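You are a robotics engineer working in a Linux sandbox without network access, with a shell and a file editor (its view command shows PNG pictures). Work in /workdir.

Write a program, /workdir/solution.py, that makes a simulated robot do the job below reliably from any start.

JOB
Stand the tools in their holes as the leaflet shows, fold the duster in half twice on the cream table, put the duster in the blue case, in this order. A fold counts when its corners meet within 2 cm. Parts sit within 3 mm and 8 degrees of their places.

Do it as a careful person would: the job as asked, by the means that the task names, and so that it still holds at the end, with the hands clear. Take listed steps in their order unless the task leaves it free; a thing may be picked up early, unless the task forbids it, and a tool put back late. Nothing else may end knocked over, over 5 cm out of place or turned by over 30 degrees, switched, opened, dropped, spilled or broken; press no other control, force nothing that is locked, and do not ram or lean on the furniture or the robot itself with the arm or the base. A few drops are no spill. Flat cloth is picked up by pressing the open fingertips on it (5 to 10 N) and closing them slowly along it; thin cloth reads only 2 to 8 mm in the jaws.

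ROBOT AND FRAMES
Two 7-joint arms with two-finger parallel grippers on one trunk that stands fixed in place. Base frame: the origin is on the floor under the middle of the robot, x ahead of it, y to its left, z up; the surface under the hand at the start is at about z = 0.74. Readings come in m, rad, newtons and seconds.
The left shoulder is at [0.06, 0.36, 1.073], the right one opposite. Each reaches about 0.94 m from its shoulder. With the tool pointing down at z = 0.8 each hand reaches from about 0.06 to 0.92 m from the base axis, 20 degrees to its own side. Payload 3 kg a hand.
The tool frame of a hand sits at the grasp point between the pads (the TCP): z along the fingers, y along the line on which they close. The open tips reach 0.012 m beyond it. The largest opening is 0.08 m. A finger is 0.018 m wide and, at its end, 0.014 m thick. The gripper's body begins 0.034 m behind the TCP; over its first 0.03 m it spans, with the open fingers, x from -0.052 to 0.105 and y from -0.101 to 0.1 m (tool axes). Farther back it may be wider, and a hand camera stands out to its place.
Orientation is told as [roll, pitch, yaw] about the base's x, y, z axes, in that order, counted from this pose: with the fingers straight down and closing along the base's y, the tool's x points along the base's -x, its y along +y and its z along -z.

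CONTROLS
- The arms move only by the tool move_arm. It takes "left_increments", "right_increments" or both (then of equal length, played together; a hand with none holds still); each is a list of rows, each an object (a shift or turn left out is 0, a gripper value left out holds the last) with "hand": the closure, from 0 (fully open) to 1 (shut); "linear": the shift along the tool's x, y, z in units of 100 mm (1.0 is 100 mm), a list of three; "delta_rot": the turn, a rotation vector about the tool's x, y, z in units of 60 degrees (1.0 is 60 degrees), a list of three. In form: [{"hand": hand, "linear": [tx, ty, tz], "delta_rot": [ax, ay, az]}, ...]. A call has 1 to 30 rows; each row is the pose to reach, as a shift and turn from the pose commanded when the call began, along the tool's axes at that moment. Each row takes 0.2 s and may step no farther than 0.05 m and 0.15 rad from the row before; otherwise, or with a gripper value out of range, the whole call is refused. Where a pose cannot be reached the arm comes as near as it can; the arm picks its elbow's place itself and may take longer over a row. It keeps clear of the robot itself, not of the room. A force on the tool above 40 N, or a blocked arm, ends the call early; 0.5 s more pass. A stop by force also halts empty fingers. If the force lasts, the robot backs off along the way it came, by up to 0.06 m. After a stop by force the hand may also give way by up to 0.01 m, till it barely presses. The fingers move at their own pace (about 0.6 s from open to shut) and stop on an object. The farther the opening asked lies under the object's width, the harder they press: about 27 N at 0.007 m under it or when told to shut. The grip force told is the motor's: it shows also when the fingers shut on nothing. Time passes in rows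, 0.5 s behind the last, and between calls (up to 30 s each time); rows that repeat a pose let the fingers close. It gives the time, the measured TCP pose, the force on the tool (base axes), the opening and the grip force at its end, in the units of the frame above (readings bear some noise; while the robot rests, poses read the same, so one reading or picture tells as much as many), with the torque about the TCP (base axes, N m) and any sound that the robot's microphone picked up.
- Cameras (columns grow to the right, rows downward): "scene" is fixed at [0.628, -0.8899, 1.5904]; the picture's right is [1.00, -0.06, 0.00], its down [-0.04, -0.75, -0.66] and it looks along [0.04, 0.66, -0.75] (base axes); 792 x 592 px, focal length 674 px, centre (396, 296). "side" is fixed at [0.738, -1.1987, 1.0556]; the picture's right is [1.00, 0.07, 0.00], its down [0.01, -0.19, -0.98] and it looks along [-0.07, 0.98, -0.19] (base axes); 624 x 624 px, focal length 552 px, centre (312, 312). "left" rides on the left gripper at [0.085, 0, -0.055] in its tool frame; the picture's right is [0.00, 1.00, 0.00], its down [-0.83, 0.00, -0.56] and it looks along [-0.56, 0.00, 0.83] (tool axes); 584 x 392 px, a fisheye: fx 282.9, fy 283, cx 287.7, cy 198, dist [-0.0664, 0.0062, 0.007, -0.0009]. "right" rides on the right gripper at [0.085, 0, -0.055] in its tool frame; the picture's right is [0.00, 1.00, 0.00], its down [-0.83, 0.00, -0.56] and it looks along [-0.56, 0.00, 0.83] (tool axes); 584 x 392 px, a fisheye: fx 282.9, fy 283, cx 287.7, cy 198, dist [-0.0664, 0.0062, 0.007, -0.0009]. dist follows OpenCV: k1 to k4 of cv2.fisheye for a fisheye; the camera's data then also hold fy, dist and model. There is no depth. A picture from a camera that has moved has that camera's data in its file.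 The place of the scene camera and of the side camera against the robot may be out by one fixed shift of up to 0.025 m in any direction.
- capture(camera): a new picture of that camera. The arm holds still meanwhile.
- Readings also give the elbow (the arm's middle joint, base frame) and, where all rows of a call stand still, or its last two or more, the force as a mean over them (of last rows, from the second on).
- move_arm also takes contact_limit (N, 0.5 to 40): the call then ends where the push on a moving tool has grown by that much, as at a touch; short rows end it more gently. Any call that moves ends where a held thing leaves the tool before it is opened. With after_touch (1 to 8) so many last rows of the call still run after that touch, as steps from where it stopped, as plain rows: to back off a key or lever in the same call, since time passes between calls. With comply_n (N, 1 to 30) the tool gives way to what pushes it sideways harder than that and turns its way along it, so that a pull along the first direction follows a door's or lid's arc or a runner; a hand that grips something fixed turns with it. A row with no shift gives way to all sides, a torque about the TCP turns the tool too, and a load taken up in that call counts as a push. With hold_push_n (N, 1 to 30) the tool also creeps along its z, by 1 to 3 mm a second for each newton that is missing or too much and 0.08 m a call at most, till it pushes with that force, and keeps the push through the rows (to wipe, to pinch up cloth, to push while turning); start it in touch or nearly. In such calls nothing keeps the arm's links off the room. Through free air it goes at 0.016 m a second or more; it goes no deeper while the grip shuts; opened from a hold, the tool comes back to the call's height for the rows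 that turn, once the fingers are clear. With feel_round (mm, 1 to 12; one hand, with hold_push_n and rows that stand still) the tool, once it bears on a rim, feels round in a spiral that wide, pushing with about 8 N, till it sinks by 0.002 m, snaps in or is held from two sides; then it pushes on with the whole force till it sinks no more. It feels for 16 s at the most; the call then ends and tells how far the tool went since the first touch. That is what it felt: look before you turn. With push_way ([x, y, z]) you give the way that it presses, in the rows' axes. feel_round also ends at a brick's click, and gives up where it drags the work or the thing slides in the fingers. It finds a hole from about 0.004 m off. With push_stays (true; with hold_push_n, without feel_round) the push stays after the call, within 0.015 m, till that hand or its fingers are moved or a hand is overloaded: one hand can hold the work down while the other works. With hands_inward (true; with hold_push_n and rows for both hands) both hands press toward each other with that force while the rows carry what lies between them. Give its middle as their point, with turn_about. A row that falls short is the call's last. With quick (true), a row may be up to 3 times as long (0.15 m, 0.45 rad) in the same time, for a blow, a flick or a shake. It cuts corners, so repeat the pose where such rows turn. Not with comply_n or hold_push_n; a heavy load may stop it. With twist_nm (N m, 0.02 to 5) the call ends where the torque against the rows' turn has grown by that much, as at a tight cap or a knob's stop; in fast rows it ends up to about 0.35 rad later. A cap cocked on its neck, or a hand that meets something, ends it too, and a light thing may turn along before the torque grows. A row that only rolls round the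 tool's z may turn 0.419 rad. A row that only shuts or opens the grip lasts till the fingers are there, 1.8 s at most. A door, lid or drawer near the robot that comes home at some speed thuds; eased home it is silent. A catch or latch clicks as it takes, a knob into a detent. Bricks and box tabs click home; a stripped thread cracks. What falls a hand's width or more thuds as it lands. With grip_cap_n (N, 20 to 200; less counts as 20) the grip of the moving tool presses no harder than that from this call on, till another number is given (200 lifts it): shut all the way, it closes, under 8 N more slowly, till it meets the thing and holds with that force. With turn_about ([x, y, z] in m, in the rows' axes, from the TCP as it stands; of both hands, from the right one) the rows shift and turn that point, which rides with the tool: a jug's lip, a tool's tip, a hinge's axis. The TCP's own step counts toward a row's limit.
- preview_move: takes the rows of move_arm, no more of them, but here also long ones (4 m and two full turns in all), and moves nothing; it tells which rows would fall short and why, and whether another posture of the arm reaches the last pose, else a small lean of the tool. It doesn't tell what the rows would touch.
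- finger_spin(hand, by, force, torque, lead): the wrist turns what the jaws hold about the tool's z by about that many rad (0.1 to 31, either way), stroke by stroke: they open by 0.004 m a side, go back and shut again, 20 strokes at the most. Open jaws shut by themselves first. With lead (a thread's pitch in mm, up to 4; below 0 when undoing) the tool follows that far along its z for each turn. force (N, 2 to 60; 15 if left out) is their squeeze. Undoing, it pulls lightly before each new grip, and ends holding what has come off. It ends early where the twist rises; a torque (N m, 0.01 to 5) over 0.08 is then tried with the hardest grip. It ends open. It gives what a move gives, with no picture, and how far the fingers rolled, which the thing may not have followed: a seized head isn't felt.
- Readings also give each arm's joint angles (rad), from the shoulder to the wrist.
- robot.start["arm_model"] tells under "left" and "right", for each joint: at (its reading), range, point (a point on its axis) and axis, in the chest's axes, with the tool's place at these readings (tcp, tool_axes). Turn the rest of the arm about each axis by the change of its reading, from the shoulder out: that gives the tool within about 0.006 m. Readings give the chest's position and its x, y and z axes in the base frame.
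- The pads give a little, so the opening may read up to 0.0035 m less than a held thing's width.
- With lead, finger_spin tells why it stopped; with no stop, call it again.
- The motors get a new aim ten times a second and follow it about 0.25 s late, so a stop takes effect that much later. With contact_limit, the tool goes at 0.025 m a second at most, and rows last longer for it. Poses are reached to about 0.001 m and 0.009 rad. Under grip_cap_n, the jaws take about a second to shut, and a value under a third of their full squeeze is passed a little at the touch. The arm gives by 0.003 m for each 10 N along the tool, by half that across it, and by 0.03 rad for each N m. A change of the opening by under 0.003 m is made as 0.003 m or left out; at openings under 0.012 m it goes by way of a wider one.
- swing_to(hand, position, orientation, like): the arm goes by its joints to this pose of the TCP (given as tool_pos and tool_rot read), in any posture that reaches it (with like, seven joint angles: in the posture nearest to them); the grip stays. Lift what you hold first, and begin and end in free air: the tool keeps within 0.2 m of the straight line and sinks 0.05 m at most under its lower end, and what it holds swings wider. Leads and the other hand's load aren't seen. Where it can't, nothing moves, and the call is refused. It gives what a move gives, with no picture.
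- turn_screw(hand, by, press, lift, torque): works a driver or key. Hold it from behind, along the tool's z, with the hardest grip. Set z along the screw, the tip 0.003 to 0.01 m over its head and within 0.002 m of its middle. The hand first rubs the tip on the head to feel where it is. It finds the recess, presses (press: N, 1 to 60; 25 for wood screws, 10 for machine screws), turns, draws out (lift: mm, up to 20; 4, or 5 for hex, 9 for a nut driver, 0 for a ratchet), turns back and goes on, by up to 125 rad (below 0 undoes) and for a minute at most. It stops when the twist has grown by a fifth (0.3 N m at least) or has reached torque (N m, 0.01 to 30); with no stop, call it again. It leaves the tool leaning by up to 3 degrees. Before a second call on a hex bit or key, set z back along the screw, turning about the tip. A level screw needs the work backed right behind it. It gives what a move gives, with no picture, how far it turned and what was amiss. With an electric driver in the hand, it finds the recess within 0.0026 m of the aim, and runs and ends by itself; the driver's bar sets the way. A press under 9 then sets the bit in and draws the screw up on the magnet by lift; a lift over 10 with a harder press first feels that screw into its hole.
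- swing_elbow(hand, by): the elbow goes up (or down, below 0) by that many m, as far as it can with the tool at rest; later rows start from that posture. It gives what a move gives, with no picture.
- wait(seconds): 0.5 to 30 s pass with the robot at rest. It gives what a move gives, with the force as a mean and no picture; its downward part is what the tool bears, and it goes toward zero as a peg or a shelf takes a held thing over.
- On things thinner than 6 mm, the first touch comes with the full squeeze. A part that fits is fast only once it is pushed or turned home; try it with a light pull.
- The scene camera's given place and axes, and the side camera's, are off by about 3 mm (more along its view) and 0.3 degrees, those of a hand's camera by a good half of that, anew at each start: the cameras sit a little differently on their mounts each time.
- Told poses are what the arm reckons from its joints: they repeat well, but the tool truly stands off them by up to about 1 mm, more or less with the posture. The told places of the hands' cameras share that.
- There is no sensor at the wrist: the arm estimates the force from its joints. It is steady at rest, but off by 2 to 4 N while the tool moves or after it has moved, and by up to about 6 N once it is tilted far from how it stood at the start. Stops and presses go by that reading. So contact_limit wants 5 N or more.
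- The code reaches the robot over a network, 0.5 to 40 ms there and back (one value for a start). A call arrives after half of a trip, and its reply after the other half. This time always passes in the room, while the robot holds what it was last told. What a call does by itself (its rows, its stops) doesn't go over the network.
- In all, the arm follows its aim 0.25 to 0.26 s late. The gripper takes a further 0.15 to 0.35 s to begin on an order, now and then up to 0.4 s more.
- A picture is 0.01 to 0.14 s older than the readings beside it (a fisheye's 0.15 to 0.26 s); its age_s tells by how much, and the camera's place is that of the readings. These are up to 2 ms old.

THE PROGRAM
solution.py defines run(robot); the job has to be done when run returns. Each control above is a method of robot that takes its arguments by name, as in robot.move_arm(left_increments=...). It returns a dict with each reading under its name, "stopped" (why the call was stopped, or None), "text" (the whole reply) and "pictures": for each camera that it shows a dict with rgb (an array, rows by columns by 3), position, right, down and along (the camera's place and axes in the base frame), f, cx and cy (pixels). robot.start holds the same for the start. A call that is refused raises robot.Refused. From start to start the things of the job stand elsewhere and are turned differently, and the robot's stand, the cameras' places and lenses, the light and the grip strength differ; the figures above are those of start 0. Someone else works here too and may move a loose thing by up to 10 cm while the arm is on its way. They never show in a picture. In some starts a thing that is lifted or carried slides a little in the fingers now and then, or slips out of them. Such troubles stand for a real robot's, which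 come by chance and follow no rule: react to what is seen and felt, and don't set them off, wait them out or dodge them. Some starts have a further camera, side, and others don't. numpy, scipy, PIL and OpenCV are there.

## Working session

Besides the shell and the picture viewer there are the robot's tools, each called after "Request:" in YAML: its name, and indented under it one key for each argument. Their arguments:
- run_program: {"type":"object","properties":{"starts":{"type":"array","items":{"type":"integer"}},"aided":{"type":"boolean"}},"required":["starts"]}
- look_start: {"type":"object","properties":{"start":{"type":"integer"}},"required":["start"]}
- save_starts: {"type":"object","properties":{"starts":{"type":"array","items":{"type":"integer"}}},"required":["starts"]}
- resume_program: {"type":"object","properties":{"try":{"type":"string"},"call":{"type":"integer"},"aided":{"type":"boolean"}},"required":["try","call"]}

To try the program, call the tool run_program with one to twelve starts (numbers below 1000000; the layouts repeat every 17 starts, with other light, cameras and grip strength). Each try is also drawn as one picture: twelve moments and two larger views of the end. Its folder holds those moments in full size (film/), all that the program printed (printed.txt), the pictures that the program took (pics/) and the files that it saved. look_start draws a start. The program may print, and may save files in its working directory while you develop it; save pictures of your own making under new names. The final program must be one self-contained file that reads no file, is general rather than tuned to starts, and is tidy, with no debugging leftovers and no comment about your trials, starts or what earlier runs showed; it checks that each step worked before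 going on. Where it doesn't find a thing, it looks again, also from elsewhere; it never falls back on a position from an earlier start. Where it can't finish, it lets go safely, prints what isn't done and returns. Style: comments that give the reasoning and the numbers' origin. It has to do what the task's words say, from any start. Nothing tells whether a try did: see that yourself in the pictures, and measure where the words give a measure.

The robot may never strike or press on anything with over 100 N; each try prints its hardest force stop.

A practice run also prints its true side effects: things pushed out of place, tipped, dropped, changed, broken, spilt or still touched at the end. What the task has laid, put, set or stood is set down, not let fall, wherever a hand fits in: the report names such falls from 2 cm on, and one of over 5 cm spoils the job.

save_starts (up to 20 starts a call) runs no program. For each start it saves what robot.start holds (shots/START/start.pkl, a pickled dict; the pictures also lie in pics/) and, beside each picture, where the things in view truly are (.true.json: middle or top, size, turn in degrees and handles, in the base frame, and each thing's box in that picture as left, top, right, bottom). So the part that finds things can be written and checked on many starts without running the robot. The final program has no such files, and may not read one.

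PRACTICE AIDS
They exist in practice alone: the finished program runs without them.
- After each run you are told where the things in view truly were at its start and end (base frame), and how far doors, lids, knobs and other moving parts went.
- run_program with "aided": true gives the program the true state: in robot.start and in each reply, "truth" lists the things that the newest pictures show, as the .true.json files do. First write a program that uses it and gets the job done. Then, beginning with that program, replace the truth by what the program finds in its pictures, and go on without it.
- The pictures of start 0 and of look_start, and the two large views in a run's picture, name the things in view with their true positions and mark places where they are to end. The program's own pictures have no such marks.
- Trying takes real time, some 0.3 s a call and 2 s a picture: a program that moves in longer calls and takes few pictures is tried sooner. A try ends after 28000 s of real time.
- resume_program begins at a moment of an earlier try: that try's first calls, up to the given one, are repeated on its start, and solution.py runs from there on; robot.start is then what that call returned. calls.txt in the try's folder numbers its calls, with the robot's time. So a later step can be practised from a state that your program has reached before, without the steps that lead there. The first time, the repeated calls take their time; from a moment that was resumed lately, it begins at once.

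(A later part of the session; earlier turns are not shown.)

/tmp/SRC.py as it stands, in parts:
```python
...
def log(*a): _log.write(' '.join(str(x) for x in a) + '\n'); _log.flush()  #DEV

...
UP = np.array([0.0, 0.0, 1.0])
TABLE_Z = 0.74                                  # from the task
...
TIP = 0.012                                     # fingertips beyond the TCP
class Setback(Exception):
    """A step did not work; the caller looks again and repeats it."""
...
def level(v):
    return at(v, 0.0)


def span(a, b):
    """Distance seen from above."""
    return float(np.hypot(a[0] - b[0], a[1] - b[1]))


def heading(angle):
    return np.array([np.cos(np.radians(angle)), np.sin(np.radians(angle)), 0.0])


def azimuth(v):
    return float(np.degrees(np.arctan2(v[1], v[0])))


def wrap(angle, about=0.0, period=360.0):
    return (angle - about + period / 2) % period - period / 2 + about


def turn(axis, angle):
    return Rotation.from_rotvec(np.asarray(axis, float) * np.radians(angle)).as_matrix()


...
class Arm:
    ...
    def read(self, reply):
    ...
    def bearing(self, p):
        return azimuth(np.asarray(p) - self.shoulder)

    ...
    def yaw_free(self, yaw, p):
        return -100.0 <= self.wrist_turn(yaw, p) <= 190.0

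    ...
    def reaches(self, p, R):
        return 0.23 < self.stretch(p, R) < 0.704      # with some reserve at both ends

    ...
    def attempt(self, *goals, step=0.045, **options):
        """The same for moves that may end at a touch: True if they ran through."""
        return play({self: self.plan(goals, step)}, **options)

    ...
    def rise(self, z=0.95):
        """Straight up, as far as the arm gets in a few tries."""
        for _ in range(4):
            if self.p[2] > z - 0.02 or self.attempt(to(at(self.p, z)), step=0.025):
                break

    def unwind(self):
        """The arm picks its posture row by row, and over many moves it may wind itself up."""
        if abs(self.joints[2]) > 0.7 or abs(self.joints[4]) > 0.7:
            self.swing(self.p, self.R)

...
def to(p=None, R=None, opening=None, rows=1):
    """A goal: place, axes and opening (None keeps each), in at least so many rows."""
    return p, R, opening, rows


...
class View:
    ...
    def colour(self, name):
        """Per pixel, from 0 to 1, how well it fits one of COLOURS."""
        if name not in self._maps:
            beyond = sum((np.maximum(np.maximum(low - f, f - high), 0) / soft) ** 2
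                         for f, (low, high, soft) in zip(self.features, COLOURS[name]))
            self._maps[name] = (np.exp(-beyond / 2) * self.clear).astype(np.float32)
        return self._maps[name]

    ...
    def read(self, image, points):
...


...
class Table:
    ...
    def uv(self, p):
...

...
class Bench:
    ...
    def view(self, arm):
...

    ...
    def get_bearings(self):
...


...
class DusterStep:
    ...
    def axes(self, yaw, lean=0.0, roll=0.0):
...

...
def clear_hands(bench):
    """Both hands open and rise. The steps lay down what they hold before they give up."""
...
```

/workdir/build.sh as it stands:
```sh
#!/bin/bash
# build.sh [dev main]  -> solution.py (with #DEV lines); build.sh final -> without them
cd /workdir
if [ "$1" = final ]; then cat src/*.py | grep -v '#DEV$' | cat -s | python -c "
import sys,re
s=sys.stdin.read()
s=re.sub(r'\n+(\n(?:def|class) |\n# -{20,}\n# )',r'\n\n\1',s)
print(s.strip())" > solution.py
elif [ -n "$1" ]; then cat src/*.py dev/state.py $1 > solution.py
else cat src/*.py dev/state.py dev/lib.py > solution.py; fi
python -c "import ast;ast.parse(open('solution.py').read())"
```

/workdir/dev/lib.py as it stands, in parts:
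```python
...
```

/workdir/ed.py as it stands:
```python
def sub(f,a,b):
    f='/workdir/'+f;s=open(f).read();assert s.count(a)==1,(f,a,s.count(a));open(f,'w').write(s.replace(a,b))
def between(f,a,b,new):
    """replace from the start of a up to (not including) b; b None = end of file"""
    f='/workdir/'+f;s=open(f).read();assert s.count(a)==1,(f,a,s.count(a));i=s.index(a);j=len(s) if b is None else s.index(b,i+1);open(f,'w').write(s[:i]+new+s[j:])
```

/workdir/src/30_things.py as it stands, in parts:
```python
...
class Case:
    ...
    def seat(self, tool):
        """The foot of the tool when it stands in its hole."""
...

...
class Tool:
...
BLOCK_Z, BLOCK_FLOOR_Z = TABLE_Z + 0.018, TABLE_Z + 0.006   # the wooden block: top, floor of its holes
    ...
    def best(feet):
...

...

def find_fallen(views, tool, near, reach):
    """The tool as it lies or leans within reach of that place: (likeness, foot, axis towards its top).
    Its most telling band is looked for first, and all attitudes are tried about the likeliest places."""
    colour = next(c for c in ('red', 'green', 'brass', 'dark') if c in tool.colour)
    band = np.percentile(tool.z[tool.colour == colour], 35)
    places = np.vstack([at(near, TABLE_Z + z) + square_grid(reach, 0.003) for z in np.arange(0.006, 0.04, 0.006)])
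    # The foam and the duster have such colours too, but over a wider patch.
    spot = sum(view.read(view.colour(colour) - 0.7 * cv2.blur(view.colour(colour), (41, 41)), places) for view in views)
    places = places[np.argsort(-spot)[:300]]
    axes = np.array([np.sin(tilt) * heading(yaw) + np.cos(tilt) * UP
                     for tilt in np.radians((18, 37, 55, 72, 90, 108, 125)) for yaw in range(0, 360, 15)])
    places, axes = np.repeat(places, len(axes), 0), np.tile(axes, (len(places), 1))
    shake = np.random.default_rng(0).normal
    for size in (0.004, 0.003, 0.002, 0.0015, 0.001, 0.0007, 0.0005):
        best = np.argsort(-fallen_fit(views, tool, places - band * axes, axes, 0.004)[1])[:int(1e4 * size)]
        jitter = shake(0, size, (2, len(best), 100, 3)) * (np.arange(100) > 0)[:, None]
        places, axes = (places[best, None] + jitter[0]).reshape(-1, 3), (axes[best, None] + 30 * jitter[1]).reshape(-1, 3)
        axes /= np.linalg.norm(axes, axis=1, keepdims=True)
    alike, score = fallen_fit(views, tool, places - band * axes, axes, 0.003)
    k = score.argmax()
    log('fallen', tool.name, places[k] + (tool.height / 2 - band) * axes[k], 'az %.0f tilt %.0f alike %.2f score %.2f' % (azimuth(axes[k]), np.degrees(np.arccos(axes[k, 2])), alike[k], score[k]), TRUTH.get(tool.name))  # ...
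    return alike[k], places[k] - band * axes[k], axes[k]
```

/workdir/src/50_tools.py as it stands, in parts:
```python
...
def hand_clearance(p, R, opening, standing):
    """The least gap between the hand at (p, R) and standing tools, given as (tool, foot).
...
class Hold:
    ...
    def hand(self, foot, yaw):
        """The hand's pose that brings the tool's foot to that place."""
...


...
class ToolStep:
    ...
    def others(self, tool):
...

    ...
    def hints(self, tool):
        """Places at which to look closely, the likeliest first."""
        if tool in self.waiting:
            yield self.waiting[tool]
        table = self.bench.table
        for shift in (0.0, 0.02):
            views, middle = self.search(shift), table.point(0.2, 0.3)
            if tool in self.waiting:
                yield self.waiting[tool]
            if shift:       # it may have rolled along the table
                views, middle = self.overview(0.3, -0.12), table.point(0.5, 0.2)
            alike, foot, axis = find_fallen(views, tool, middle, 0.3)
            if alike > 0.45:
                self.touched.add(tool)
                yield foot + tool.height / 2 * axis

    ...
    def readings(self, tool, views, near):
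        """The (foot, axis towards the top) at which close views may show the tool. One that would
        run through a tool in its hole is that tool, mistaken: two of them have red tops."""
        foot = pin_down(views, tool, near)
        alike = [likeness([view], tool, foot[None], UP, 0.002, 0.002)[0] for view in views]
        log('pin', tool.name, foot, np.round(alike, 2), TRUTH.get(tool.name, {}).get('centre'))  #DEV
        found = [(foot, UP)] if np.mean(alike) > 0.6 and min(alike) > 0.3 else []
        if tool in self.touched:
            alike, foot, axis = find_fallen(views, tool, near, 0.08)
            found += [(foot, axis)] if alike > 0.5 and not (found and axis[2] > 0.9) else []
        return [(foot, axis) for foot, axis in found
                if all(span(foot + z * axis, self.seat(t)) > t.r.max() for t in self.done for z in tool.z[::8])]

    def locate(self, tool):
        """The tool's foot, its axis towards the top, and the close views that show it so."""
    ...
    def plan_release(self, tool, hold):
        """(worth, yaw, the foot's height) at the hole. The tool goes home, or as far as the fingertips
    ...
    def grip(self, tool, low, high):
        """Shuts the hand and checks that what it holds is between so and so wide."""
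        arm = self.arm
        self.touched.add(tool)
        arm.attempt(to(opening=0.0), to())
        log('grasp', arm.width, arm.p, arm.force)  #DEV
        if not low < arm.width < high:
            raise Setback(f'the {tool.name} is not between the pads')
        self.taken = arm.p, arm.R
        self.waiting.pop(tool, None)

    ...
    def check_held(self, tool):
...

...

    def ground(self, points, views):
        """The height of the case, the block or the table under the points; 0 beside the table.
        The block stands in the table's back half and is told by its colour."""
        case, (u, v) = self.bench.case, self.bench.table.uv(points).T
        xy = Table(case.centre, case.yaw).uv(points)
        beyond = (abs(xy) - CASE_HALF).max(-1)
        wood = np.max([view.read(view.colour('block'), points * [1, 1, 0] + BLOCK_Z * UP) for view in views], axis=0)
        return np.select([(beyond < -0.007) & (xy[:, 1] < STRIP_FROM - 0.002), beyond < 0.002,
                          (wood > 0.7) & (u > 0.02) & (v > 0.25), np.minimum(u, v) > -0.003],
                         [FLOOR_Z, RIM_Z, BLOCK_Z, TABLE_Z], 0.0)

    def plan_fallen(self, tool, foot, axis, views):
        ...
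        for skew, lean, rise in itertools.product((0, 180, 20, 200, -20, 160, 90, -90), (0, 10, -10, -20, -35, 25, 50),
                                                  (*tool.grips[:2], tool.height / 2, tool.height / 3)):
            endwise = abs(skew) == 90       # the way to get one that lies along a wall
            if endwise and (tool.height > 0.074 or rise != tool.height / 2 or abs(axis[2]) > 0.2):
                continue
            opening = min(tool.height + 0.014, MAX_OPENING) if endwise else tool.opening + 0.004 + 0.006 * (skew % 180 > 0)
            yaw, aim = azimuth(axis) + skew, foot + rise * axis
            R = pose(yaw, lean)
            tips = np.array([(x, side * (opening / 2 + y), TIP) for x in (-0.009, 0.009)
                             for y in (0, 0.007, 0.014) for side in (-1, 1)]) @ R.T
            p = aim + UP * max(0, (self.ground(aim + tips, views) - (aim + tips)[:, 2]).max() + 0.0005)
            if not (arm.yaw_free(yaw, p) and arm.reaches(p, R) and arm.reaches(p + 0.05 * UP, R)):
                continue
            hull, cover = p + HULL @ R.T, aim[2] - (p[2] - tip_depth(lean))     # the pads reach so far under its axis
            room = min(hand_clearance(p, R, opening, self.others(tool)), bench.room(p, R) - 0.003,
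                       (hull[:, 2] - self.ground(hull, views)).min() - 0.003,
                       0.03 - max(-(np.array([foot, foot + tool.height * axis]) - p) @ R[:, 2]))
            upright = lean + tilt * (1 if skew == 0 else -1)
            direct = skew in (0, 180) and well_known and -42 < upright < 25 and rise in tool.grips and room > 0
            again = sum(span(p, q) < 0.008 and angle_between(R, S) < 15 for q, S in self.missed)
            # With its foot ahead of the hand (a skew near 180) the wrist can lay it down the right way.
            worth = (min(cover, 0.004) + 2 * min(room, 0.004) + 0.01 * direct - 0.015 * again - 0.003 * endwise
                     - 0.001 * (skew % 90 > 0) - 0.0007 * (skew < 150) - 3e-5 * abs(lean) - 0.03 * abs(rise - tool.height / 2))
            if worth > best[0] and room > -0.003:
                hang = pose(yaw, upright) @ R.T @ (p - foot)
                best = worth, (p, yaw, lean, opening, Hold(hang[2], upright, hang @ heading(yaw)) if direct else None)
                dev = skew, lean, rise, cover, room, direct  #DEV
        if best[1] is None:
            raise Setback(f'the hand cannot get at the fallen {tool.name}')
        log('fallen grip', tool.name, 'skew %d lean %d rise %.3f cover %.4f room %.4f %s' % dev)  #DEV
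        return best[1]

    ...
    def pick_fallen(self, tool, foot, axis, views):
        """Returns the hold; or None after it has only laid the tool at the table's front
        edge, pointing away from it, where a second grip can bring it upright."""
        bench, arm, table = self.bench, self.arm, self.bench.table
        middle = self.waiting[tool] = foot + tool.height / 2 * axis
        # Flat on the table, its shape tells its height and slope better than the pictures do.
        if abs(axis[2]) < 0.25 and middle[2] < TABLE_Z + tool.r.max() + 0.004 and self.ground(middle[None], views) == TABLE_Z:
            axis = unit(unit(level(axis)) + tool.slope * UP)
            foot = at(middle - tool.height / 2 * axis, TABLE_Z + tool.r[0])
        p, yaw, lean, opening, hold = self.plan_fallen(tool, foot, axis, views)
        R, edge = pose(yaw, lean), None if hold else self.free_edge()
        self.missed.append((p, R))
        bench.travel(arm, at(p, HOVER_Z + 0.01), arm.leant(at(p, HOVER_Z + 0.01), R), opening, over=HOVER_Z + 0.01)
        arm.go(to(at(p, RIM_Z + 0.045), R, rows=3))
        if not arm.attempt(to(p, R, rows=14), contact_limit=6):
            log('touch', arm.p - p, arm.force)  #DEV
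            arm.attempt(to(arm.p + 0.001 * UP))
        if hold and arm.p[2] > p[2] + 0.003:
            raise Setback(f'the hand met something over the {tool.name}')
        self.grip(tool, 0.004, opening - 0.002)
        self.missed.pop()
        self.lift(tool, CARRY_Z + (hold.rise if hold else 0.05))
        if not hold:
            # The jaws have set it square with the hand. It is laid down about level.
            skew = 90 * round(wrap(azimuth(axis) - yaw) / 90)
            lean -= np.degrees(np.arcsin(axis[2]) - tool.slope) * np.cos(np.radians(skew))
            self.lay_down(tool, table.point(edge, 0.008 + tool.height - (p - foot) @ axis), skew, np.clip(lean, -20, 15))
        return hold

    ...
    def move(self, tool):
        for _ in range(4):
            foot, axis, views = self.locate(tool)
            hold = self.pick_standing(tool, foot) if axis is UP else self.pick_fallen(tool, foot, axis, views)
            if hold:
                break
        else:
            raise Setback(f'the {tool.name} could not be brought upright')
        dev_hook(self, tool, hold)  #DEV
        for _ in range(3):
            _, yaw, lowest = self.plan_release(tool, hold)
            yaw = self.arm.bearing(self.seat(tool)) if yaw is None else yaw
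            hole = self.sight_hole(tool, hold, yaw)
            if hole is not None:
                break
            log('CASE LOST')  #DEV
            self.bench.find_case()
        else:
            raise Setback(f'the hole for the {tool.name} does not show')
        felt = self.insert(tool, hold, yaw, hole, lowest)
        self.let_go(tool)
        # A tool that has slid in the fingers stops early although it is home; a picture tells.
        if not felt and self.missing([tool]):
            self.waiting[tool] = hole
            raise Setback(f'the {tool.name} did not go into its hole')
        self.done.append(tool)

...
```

```bash
cd /workdir; cat > /tmp/a.py <<'EOF'
from ed import *
f='src/30_things.py'
sub(f,'''def find_fallen(views, tool, near, reach):
    """The tool as it lies or leans within reach of that place: (likeness, foot, axis towards its top).
    Its most telling band is looked for first, and all attitudes are tried about the likeliest places."""''',
'''def find_fallen(views, tool, near, reach, avoid=()):
    """The tool as it lies or leans within reach of that place, off the places to avoid: (sureness,
    foot, axis towards its top). In close views the tool itself scores over 0.95 and a fold of the
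    duster under 0.9. Its most telling band is looked for first, then all attitudes about it."""''')
sub(f,'''    places = places[np.argsort(-spot)[:300]]
''','''    for place in avoid:
        spot[np.linalg.norm((places - place)[:, :2], axis=1) < 0.04] = 0
    places = places[np.argsort(-spot)[:300]]
''')
sub(f,"    return alike[k], places[k] - band * axes[k], axes[k]","    return (alike[k] + score[k]) / 2, places[k] - band * axes[k], axes[k]")
f='src/50_tools.py'
sub(f,'''            alike, foot, axis = find_fallen(views, tool, middle, 0.3)
            if alike > 0.45:
''','''            mistaken = [place for t, place in self.ruled_out if t is tool and span(place, last) > 0.04]
            sureness, foot, axis = find_fallen(views, tool, middle, 0.3, mistaken)
            if sureness > 0.6:
''')
sub(f,'''        if tool in self.waiting:
            yield self.waiting[tool]
        table = self.bench.table
''','''        table, last = self.bench.table, self.waiting.get(tool, np.zeros(3))
        if tool in self.waiting:
            yield last
''')
sub(f,'''            alike, foot, axis = find_fallen(views, tool, near, 0.08)
            found += [(foot, axis)] if alike > 0.5 and not''','''            sureness, foot, axis = find_fallen(views, tool, near, 0.08)
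            found += [(foot, axis)] if sureness > 0.92 and not''')
sub(f,'''        arm.attempt(to(opening=0.0), to())
        log('grasp\'''','''        if not arm.attempt(to(opening=0.0), to()):      # a stop by force also halts the fingers
            arm.attempt(to(arm.p + 0.001 * UP, opening=0.0), to(), to())
        log('grasp\'''')
sub(f,'''        for _ in range(4):
            foot, axis, views = self.locate(tool)
''','''        for _ in range(4):
            if tool in self.touched:
                self.arm.rise()
                self.arm.unwind()
            foot, axis, views = self.locate(tool)
''')
sub(f,'''            _, yaw, lowest = self.plan_release(tool, hold)
            yaw = self.arm.bearing(self.seat(tool)) if yaw is None else yaw
''','''            room, yaw, lowest = self.plan_release(tool, hold)
            log('release', tool.name, '%.4f' % room, yaw)  #DEV
            if room < -0.006:       # the hand's measures hold about that much reserve
                raise Setback(f'the hand has no room at the hole for the {tool.name}')
''')
sub(f,"def ground(self, points, views):","def ground(self, points, views=()):")
sub(f,'''wood = np.max([view.read(view.colour('block'), points * [1, 1, 0] + BLOCK_Z * UP) for view in views], axis=0)''',
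'''wood = np.max([0 * u] + [view.read(view.colour('block'), points * [1, 1, 0] + BLOCK_Z * UP) for view in views], axis=0)''')
between(f,"            tips = np.array([(x, side","            if not (arm.yaw_free(yaw, p) and arm.reaches(p, R) and arm.reaches(p + 0.05 * UP, R)):\n                continue",
'''            # Nor may a wall of the case come between the fingers.
            tips, gap = (aim + np.array(list(itertools.product((-0.009, 0.009), ys, [TIP]))) @ R.T for ys in (
                np.outer((-1, 1), opening / 2 + np.array([0, 0.007, 0.014])).ravel(), np.linspace(-0.5, 0.5, 12) * opening))
            p = aim + UP * (max(0, *(self.ground(tips, views) - tips[:, 2]), *(self.ground(gap) - gap[:, 2])) + 0.0005)
''')
sub(f,"if worth > best[0] and room > -0.003:","if worth > best[0] and room > -0.003 and cover > 0.001:")
sub(f,"self.ground(middle[None], views) == TABLE_Z","self.ground(middle[None]) == TABLE_Z")
sub(f,'''        self.grip(tool, 0.004, opening - 0.002)
        self.missed.pop()
''','''        skew = 90 * round(wrap(azimuth(axis) - yaw) / 90)      # the jaws set it square with the hand
        self.grip(tool, *((0.7 * tool.height, tool.height + 0.002) if skew % 180 else (0.005, 2 * tool.r.max() + 0.002)))
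''')
sub(f,'''        if not hold:
            # The jaws have set it square with the hand. It is laid down about level.
            skew = 90 * round(wrap(azimuth(axis) - yaw) / 90)
''','''        self.missed.pop()
        if not hold:        # it is laid down about level
''')
EOF
python - < /tmp/a.py; grep -h '^grip ' runs/0[67]*/log.txt | awk '{print $NF}' | sort -n | head -5;  grep -h '^grip ' runs/0[67]*/log.txt | awk '{print $(NF-1)}' | sort -n | head -5
cat > dev/m22.py <<'EOF'
# practice: drop tools once on purpose, tilted, where they were lifted
_dropped=set()
def dev_hook(step,tool,hold):
    if tool in _dropped or tool.name not in DROP: return
    _dropped.add(tool);arm=step.arm;rng=np.random.default_rng(int(abs(step.bench.case.yaw)*100)+tool.hole)
    p=arm.p-0.04*UP;log('DROP',tool.name,step.bench.table.uv(p))
    if hand_clearance(p,arm.R,0.04,step.others(tool))<0.015: p=arm.p
    arm.attempt(to(p,turn(heading(rng.uniform(0,360)),22)@arm.R));arm.attempt(to(opening=arm.width+0.006),to(),to(opening=0.0),to())
    step.check_held(tool)
def run(robot):
    global DROP
    b=Bench(robot);b.get_bearings();k=int(abs(b.case.yaw))%3
    DROP=[['drill chuck','chip brush'],['drill chuck','tommy bar'],['brass arbor','chip brush']][k]
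    try: ToolStep(b).run();log('TOOLS DONE',b.right.time)
    except Setback as e: log('GAVE UP',e)
    clear_hands(b)
EOF
./build.sh "dev/lib.py dev/m22.py"
```

```text
0.0029
0.0029
0.0029
0.0029
0.0029
-0.0129
-0.0048
-0.0031
-0.0023
0.0000
```

Request:
run_program:
  starts: [147,148,149,150,151,152,153,154]
  aided: true

```text
start 147: the program ran to its end; ended at 823 s after 449 calls; force stops 0; side effects: none; picture: runs/075_start147/film.png
truly, at the start (base frame, m): blue case middle [0.486, -0.056, 0.753], turned -49.0 degrees; oiler middle [0.595, 0.219, 0.778], turned -130.0 degrees; drill chuck middle [0.619, 0.073, 0.772], turned -45.0 degrees; brass arbor middle [0.686, 0.084, 0.767], turned 135.0 degrees; chip brush middle [0.547, 0.144, 0.787], turned -45.0 degrees; marking crayon middle [0.641, 0.05, 0.781], turned -45.0 degrees; tommy bar middle [0.596, 0.095, 0.778], turned -45.0 degrees; duster middle [0.717, -0.157, 0.763], its own corners [[0.711, -0.062, 0.755], [0.773, -0.138, 0.741], [0.732, -0.224, 0.741], [0.668, -0.1, 0.756]], 21% lying open; cream table top [0.958, -0.293, 0.74], turned -45.0 degrees; blue case inside top [0.468, -0.071, 0.744], turned -49.0 degrees; tool block middle [0.605, 0.086, 0.749], turned -45.0 degrees
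truly, at the end (base frame, m): blue case middle [0.486, -0.056, 0.753], turned -49.0 degrees; oiler middle [0.508, 0.061, 0.784], turned -140.0 degrees; drill chuck middle [0.598, -0.343, 0.75], turned -16.0 degrees; brass arbor middle [0.554, 0.008, 0.773], turned -165.0 degrees; chip brush middle [0.573, -0.015, 0.787], turned -24.0 degrees; marking crayon middle [0.591, -0.036, 0.781], turned 100.0 degrees; tommy bar middle [0.608, -0.055, 0.778], turned 178.0 degrees; duster middle [0.716, -0.157, 0.762], its own corners [[0.709, -0.062, 0.754], [0.773, -0.138, 0.741], [0.731, -0.224, 0.741], [0.67, -0.097, 0.755]], 22% lying open; cream table top [0.958, -0.293, 0.74], turned -45.0 degrees; blue case inside top [0.468, -0.071, 0.744], turned -49.0 degrees; tool block middle [0.605, 0.086, 0.749], turned -45.0 degrees; leaflet middle [0.955, -0.041, 0.873], turned -50.0 degrees

start 148: the program ran to its end; ended at 802 s after 464 calls; force stops 3, the hardest at 40 N; side effects: care brush on the floor; picture: runs/075_start148/film.png
truly, at the start (base frame, m): blue case middle [0.524, -0.264, 0.753], turned 28.0 degrees; oiler middle [0.615, 0.007, 0.778], turned 110.0 degrees; drill chuck middle [0.655, 0.162, 0.766], turned -138.0 degrees; brass arbor middle [0.537, -0.043, 0.767], turned 15.0 degrees; chip brush middle [0.547, 0.003, 0.787], turned -45.0 degrees; marking crayon middle [0.641, -0.091, 0.781], turned -45.0 degrees; tommy bar middle [0.596, -0.046, 0.778], turned -45.0 degrees; duster middle [0.703, -0.373, 0.757], its own corners [[0.716, -0.259, 0.741], [0.762, -0.342, 0.741], [0.719, -0.459, 0.744], [0.599, -0.395, 0.777]], 27% lying open; cream table top [0.958, -0.435, 0.74], turned -45.0 degrees; blue case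 inside top [0.534, -0.284, 0.744], turned 28.0 degrees; tool block middle [0.605, -0.055, 0.749], turned -45.0 degrees
truly, at the end (base frame, m): blue case middle [0.524, -0.266, 0.753], turned 28.0 degrees; oiler middle [0.414, -0.218, 0.784], turned 110.0 degrees; drill chuck middle [0.447, -0.201, 0.772], turned -25.0 degrees; brass arbor middle [0.476, -0.186, 0.773], turned 5.0 degrees; chip brush middle [0.358, 0.522, 0.007], turned 148.0 degrees; marking crayon middle [0.526, -0.159, 0.781], turned -24.0 degrees; tommy bar middle [0.55, -0.145, 0.778], turned 109.0 degrees; duster middle [0.703, -0.373, 0.757], its own corners [[0.716, -0.259, 0.741], [0.762, -0.342, 0.741], [0.719, -0.459, 0.744], [0.599, -0.395, 0.777]], 27% lying open; cream table top [0.958, -0.435, 0.74], turned -45.0 degrees; blue case inside top [0.535, -0.286, 0.744], turned 28.0 degrees; tool block middle [0.606, -0.056, 0.749], turned -44.0 degrees

start 149: the program ran to its end; ended at 1229 s after 709 calls; force stops 1, the hardest at 40 N; side effects: none; picture: runs/075_start149/film.png
truly, at the start (base frame, m): blue case middle [0.422, -0.237, 0.753], turned -139.0 degrees; oiler middle [0.452, 0.031, 0.778], turned 130.0 degrees; drill chuck middle [0.501, -0.078, 0.766], turned -36.0 degrees; brass arbor middle [0.464, -0.056, 0.767], turned -145.0 degrees; chip brush middle [0.519, 0.008, 0.787], turned -43.0 degrees; marking crayon middle [0.617, -0.083, 0.781], turned -43.0 degrees; tommy bar middle [0.57, -0.039, 0.778], turned -43.0 degrees; duster middle [0.614, -0.311, 0.757], its own corners [[0.618, -0.195, 0.741], [0.674, -0.277, 0.742], [0.608, -0.371, 0.741], [0.523, -0.328, 0.741]], 28% lying open; cream table top [0.887, -0.435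, 0.74], turned -45.0 degrees; blue case inside top [0.406, -0.22, 0.744], turned -139.0 degrees; tool block middle [0.579, -0.048, 0.749], turned -43.0 degrees
truly, at the end (base frame, m): blue case middle [0.423, -0.241, 0.753], turned -138.0 degrees; oiler middle [0.54, -0.259, 0.784], turned 130.0 degrees; drill chuck middle [0.513, -0.284, 0.772], turned -96.0 degrees; brass arbor middle [0.534, -0.34, 0.749], turned -172.0 degrees; chip brush middle [0.466, -0.327, 0.787], turned 122.0 degrees; marking crayon middle [0.447, -0.344, 0.781], turned -62.0 degrees; tommy bar middle [0.428, -0.362, 0.778], turned -72.0 degrees; duster middle [0.615, -0.311, 0.757], its own corners [[0.612, -0.193, 0.741], [0.674, -0.277, 0.742], [0.609, -0.373, 0.741], [0.523, -0.328, 0.741]], 28% lying open; cream table top [0.887, -0.435, 0.74], turned -45.0 degrees; blue case inside top [0.408, -0.224, 0.744], turned -138.0 degrees; tool block middle [0.575, -0.055, 0.749], turned -39.0 degrees; leaflet middle [0.886, -0.203, 0.873], turned -46.0 degrees

start 150: the program ran to its end; ended at 624 s after 352 calls; force stops 0; side effects: care brush on the floor; picture: runs/075_start150/film.png
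truly, at the start (base frame, m): blue case middle [0.594, -0.139, 0.753], turned -50.0 degrees; oiler middle [0.663, 0.123, 0.778], turned 77.0 degrees; drill chuck middle [0.695, 0.072, 0.766], turned -57.0 degrees; brass arbor middle [0.494, -0.049, 0.767], turned -24.0 degrees; chip brush middle [0.618, 0.073, 0.787], turned -45.0 degrees; marking crayon middle [0.712, -0.021, 0.781], turned -45.0 degrees; tommy bar middle [0.667, 0.025, 0.778], turned -45.0 degrees; duster middle [0.749, -0.279, 0.757], its own corners [[0.754, -0.169, 0.741], [0.81, -0.247, 0.741], [0.743, -0.345, 0.741], [0.667, -0.258, 0.764]], 25% lying open; cream table top [1.029, -0.364, 0.74], turned -45.0 degrees; blue case inside top [0.576, -0.153, 0.744], turned -50.0 degrees; tool block middle [0.676, 0.015, 0.749], turned -45.0 degrees
truly, at the end (base frame, m): blue case middle [0.573, -0.12, 0.753], turned -43.0 degrees; oiler middle [0.583, -0.001, 0.784], turned 83.0 degrees; drill chuck middle [0.61, -0.026, 0.772], turned -168.0 degrees; brass arbor middle [0.633, -0.049, 0.773], turned 28.0 degrees; chip brush middle [0.018, 0.426, 0.007], turned -117.0 degrees; marking crayon middle [0.675, -0.088, 0.781], turned -25.0 degrees; tommy bar middle [0.694, -0.105, 0.778], turned -150.0 degrees; duster middle [0.749, -0.279, 0.757], its own corners [[0.754, -0.169, 0.741], [0.81, -0.247, 0.741], [0.743, -0.345, 0.741], [0.667, -0.258, 0.764]], 25% lying open; cream table top [1.029, -0.364, 0.74], turned -45.0 degrees; blue case inside top [0.558, -0.136, 0.744], turned -43.0 degrees; tool block middle [0.683, 0.01, 0.749], turned -45.0 degrees; leaflet middle [1.04, -0.125, 0.873], turned -43.0 degrees

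start 151: the program ran to its end; ended at 883 s after 501 calls; force stops 2, the hardest at 56 N; side effects: care chalk on the floor; picture: runs/075_start151/film.png
truly, at the start (base frame, m): blue case middle [0.442, -0.19, 0.753], turned 47.0 degrees; oiler middle [0.52, -0.06, 0.778], turned 115.0 degrees; drill chuck middle [0.478, -0.011, 0.766], turned 33.0 degrees; brass arbor middle [0.568, -0.104, 0.767], turned -39.0 degrees; chip brush middle [0.521, 0.024, 0.787], turned -45.0 degrees; marking crayon middle [0.615, -0.071, 0.781], turned -45.0 degrees; tommy bar middle [0.57, -0.025, 0.778], turned -45.0 degrees; duster middle [0.631, -0.319, 0.758], its own corners [[0.645, -0.204, 0.744], [0.694, -0.287, 0.741], [0.608, -0.371, 0.741], [0.58, -0.264, 0.75]], 28% lying open; cream table top [0.923, -0.4, 0.74], turned -45.0 degrees; blue case inside top [0.459, -0.206, 0.744], turned 47.0 degrees; tool block middle [0.579, -0.035, 0.749], turned -45.0 degrees; leaflet middle [0.906, -0.184, 0.873], turned -46.0 degrees
truly, at the end (base frame, m): blue case middle [0.49, -0.052, 0.77], turned 52.0 degrees; oiler middle [0.316, -0.107, 0.752], turned -43.0 degrees; drill chuck middle [0.391, -0.025, 0.778], turned 164.0 degrees; brass arbor middle [0.407, -0.059, 0.759], turned 141.0 degrees; chip brush middle [0.426, 0.024, 0.798], turned 94.0 degrees; marking crayon middle [0.365, 0.238, 0.005], turned -87.0 degrees; tommy bar middle [0.476, -0.007, 0.748], turned -21.0 degrees; duster middle [0.631, -0.319, 0.758], its own corners [[0.645, -0.204, 0.744], [0.694, -0.287, 0.741], [0.608, -0.371, 0.741], [0.58, -0.264, 0.75]], 28% lying open; cream table top [0.923, -0.4, 0.74], turned -45.0 degrees; blue case inside top [0.509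, -0.066, 0.763], turned 52.0 degrees; tool block middle [0.579, -0.035, 0.749], turned -45.0 degrees; leaflet middle [0.906, -0.184, 0.873], turned -46.0 degrees

start 152: the program ran to its end; ended at 868 s after 478 calls; force stops 1, the hardest at 46 N; side effects: care brush on the floor; picture: runs/075_start152/film.png
truly, at the start (base frame, m): blue case middle [0.452, -0.213, 0.753], turned -136.0 degrees; oiler middle [0.617, -0.06, 0.778], turned 157.0 degrees; drill chuck middle [0.554, -0.005, 0.766], turned -126.0 degrees; brass arbor middle [0.557, 0.134, 0.767], turned 111.0 degrees; chip brush middle [0.47, -0.021, 0.787], turned -46.0 degrees; marking crayon middle [0.562, -0.117, 0.781], turned -46.0 degrees; tommy bar middle [0.518, -0.071, 0.778], turned -46.0 degrees; duster middle [0.647, -0.306, 0.756], its own corners [[0.671, -0.192, 0.741], [0.708, -0.275, 0.741], [0.66, -0.394, 0.741], [0.539, -0.304, 0.741]], 34% lying open; cream table top [0.887, -0.435, 0.74], turned -45.0 degrees; blue case inside top [0.436, -0.197, 0.744], turned -136.0 degrees; tool block middle [0.527, -0.08, 0.749], turned -46.0 degrees; leaflet middle [0.891, -0.176, 0.873], turned -53.0 degrees
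truly, at the end (base frame, m): blue case middle [0.453, -0.214, 0.753], turned -135.0 degrees; oiler middle [0.572, -0.228, 0.784], turned 130.0 degrees; drill chuck middle [0.546, -0.254, 0.772], turned 95.0 degrees; brass arbor middle [0.522, -0.277, 0.773], turned -31.0 degrees; chip brush middle [0.535, 0.206, 0.007], turned 101.0 degrees; marking crayon middle [0.482, -0.317, 0.781], turned -46.0 degrees; tommy bar middle [0.463, -0.335, 0.778], turned -76.0 degrees; duster middle [0.647, -0.306, 0.756], its own corners [[0.671, -0.192, 0.741], [0.708, -0.275, 0.741], [0.66, -0.394, 0.741], [0.539, -0.304, 0.741]], 34% lying open; cream table top [0.887, -0.435, 0.74], turned -45.0 degrees; blue case inside top [0.437, -0.198, 0.744], turned -135.0 degrees; tool block middle [0.527, -0.08, 0.749], turned -46.0 degrees; leaflet middle [0.927, -0.15, 0.873], turned -45.0 degrees

start 153: the program ran to its end; ended at 1062 s after 597 calls; force stops 0; side effects: none; picture: runs/075_start153/film.png
truly, at the start (base frame, m): blue case middle [0.539, -0.242, 0.753], turned 122.0 degrees; oiler middle [0.638, 0.034, 0.778], turned -115.0 degrees; drill chuck middle [0.712, -0.083, 0.766], turned 164.0 degrees; brass arbor middle [0.765, -0.104, 0.767], turned 131.0 degrees; chip brush middle [0.583, -0.033, 0.787], turned -45.0 degrees; marking crayon middle [0.677, -0.127, 0.781], turned -45.0 degrees; tommy bar middle [0.631, -0.081, 0.778], turned -45.0 degrees; duster middle [0.742, -0.396, 0.761], its own corners [[0.752, -0.294, 0.741], [0.797, -0.377, 0.741], [0.753, -0.467, 0.789], [0.679, -0.347, 0.75]], 22% lying open; cream table top [0.993, -0.47, 0.74], turned -45.0 degrees; blue case inside top [0.558, -0.23, 0.744], turned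 122.0 degrees; tool block middle [0.641, -0.091, 0.749], turned -45.0 degrees
truly, at the end (base frame, m): blue case middle [0.535, -0.249, 0.753], turned 120.0 degrees; oiler middle [0.492, -0.36, 0.784], turned -165.0 degrees; drill chuck middle [0.474, -0.329, 0.772], turned -67.0 degrees; brass arbor middle [0.456, -0.3, 0.773], turned 80.0 degrees; chip brush middle [0.572, -0.031, 0.799], turned -35.0 degrees; marking crayon middle [0.428, -0.25, 0.781], turned -53.0 degrees; tommy bar middle [0.415, -0.229, 0.778], turned -145.0 degrees; duster middle [0.742, -0.396, 0.761], its own corners [[0.752, -0.294, 0.741], [0.797, -0.377, 0.741], [0.753, -0.467, 0.789], [0.679, -0.347, 0.75]], 22% lying open; cream table top [0.993, -0.47, 0.74], turned -45.0 degrees; blue case inside top [0.554, -0.238, 0.744], turned 120.0 degrees; tool block middle [0.641, -0.091, 0.749], turned -45.0 degrees

start 154: the program ran to its end; ended at 463 s after 254 calls; force stops 0; side effects: none; picture: runs/075_start154/film.png
truly, at the start (base frame, m): blue case middle [0.568, -0.175, 0.753], turned -147.0 degrees; oiler middle [0.672, 0.031, 0.778], turned 37.0 degrees; drill chuck middle [0.724, -0.018, 0.766], turned 129.0 degrees; brass arbor middle [0.653, 0.096, 0.767], turned 30.0 degrees; chip brush middle [0.583, 0.038, 0.787], turned -45.0 degrees; marking crayon middle [0.677, -0.056, 0.781], turned -45.0 degrees; tommy bar middle [0.631, -0.011, 0.778], turned -45.0 degrees; duster middle [0.742, -0.326, 0.761], its own corners [[0.752, -0.223, 0.741], [0.797, -0.306, 0.741], [0.753, -0.396, 0.789], [0.679, -0.277, 0.75]], 22% lying open; cream table top [0.993, -0.4, 0.74], turned -45.0 degrees; blue case inside top [0.555, -0.155,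 0.744], turned -147.0 degrees
truly, at the end (base frame, m): blue case middle [0.564, -0.178, 0.753], turned -148.0 degrees; oiler middle [0.677, -0.216, 0.784], turned 14.0 degrees; drill chuck middle [0.645, -0.237, 0.772], turned -150.0 degrees; brass arbor middle [0.618, -0.254, 0.773], turned 9.0 degrees; chip brush middle [0.591, -0.27, 0.787], turned -170.0 degrees; marking crayon middle [0.57, -0.284, 0.781], turned -65.0 degrees; tommy bar middle [0.547, -0.299, 0.778], turned -65.0 degrees; duster middle [0.742, -0.326, 0.761], its own corners [[0.752, -0.223, 0.741], [0.797, -0.306, 0.741], [0.753, -0.396, 0.789], [0.679, -0.277, 0.75]], 22% lying open; cream table top [0.993, -0.4, 0.74], turned -45.0 degrees; blue case inside top [0.552, -0.158, 0.744], turned -148.0 degrees; tool block middle [0.641, -0.02, 0.749], turned -45.0 degrees; leaflet middle [0.999, -0.128, 0.873], turned -44.0 degrees
```

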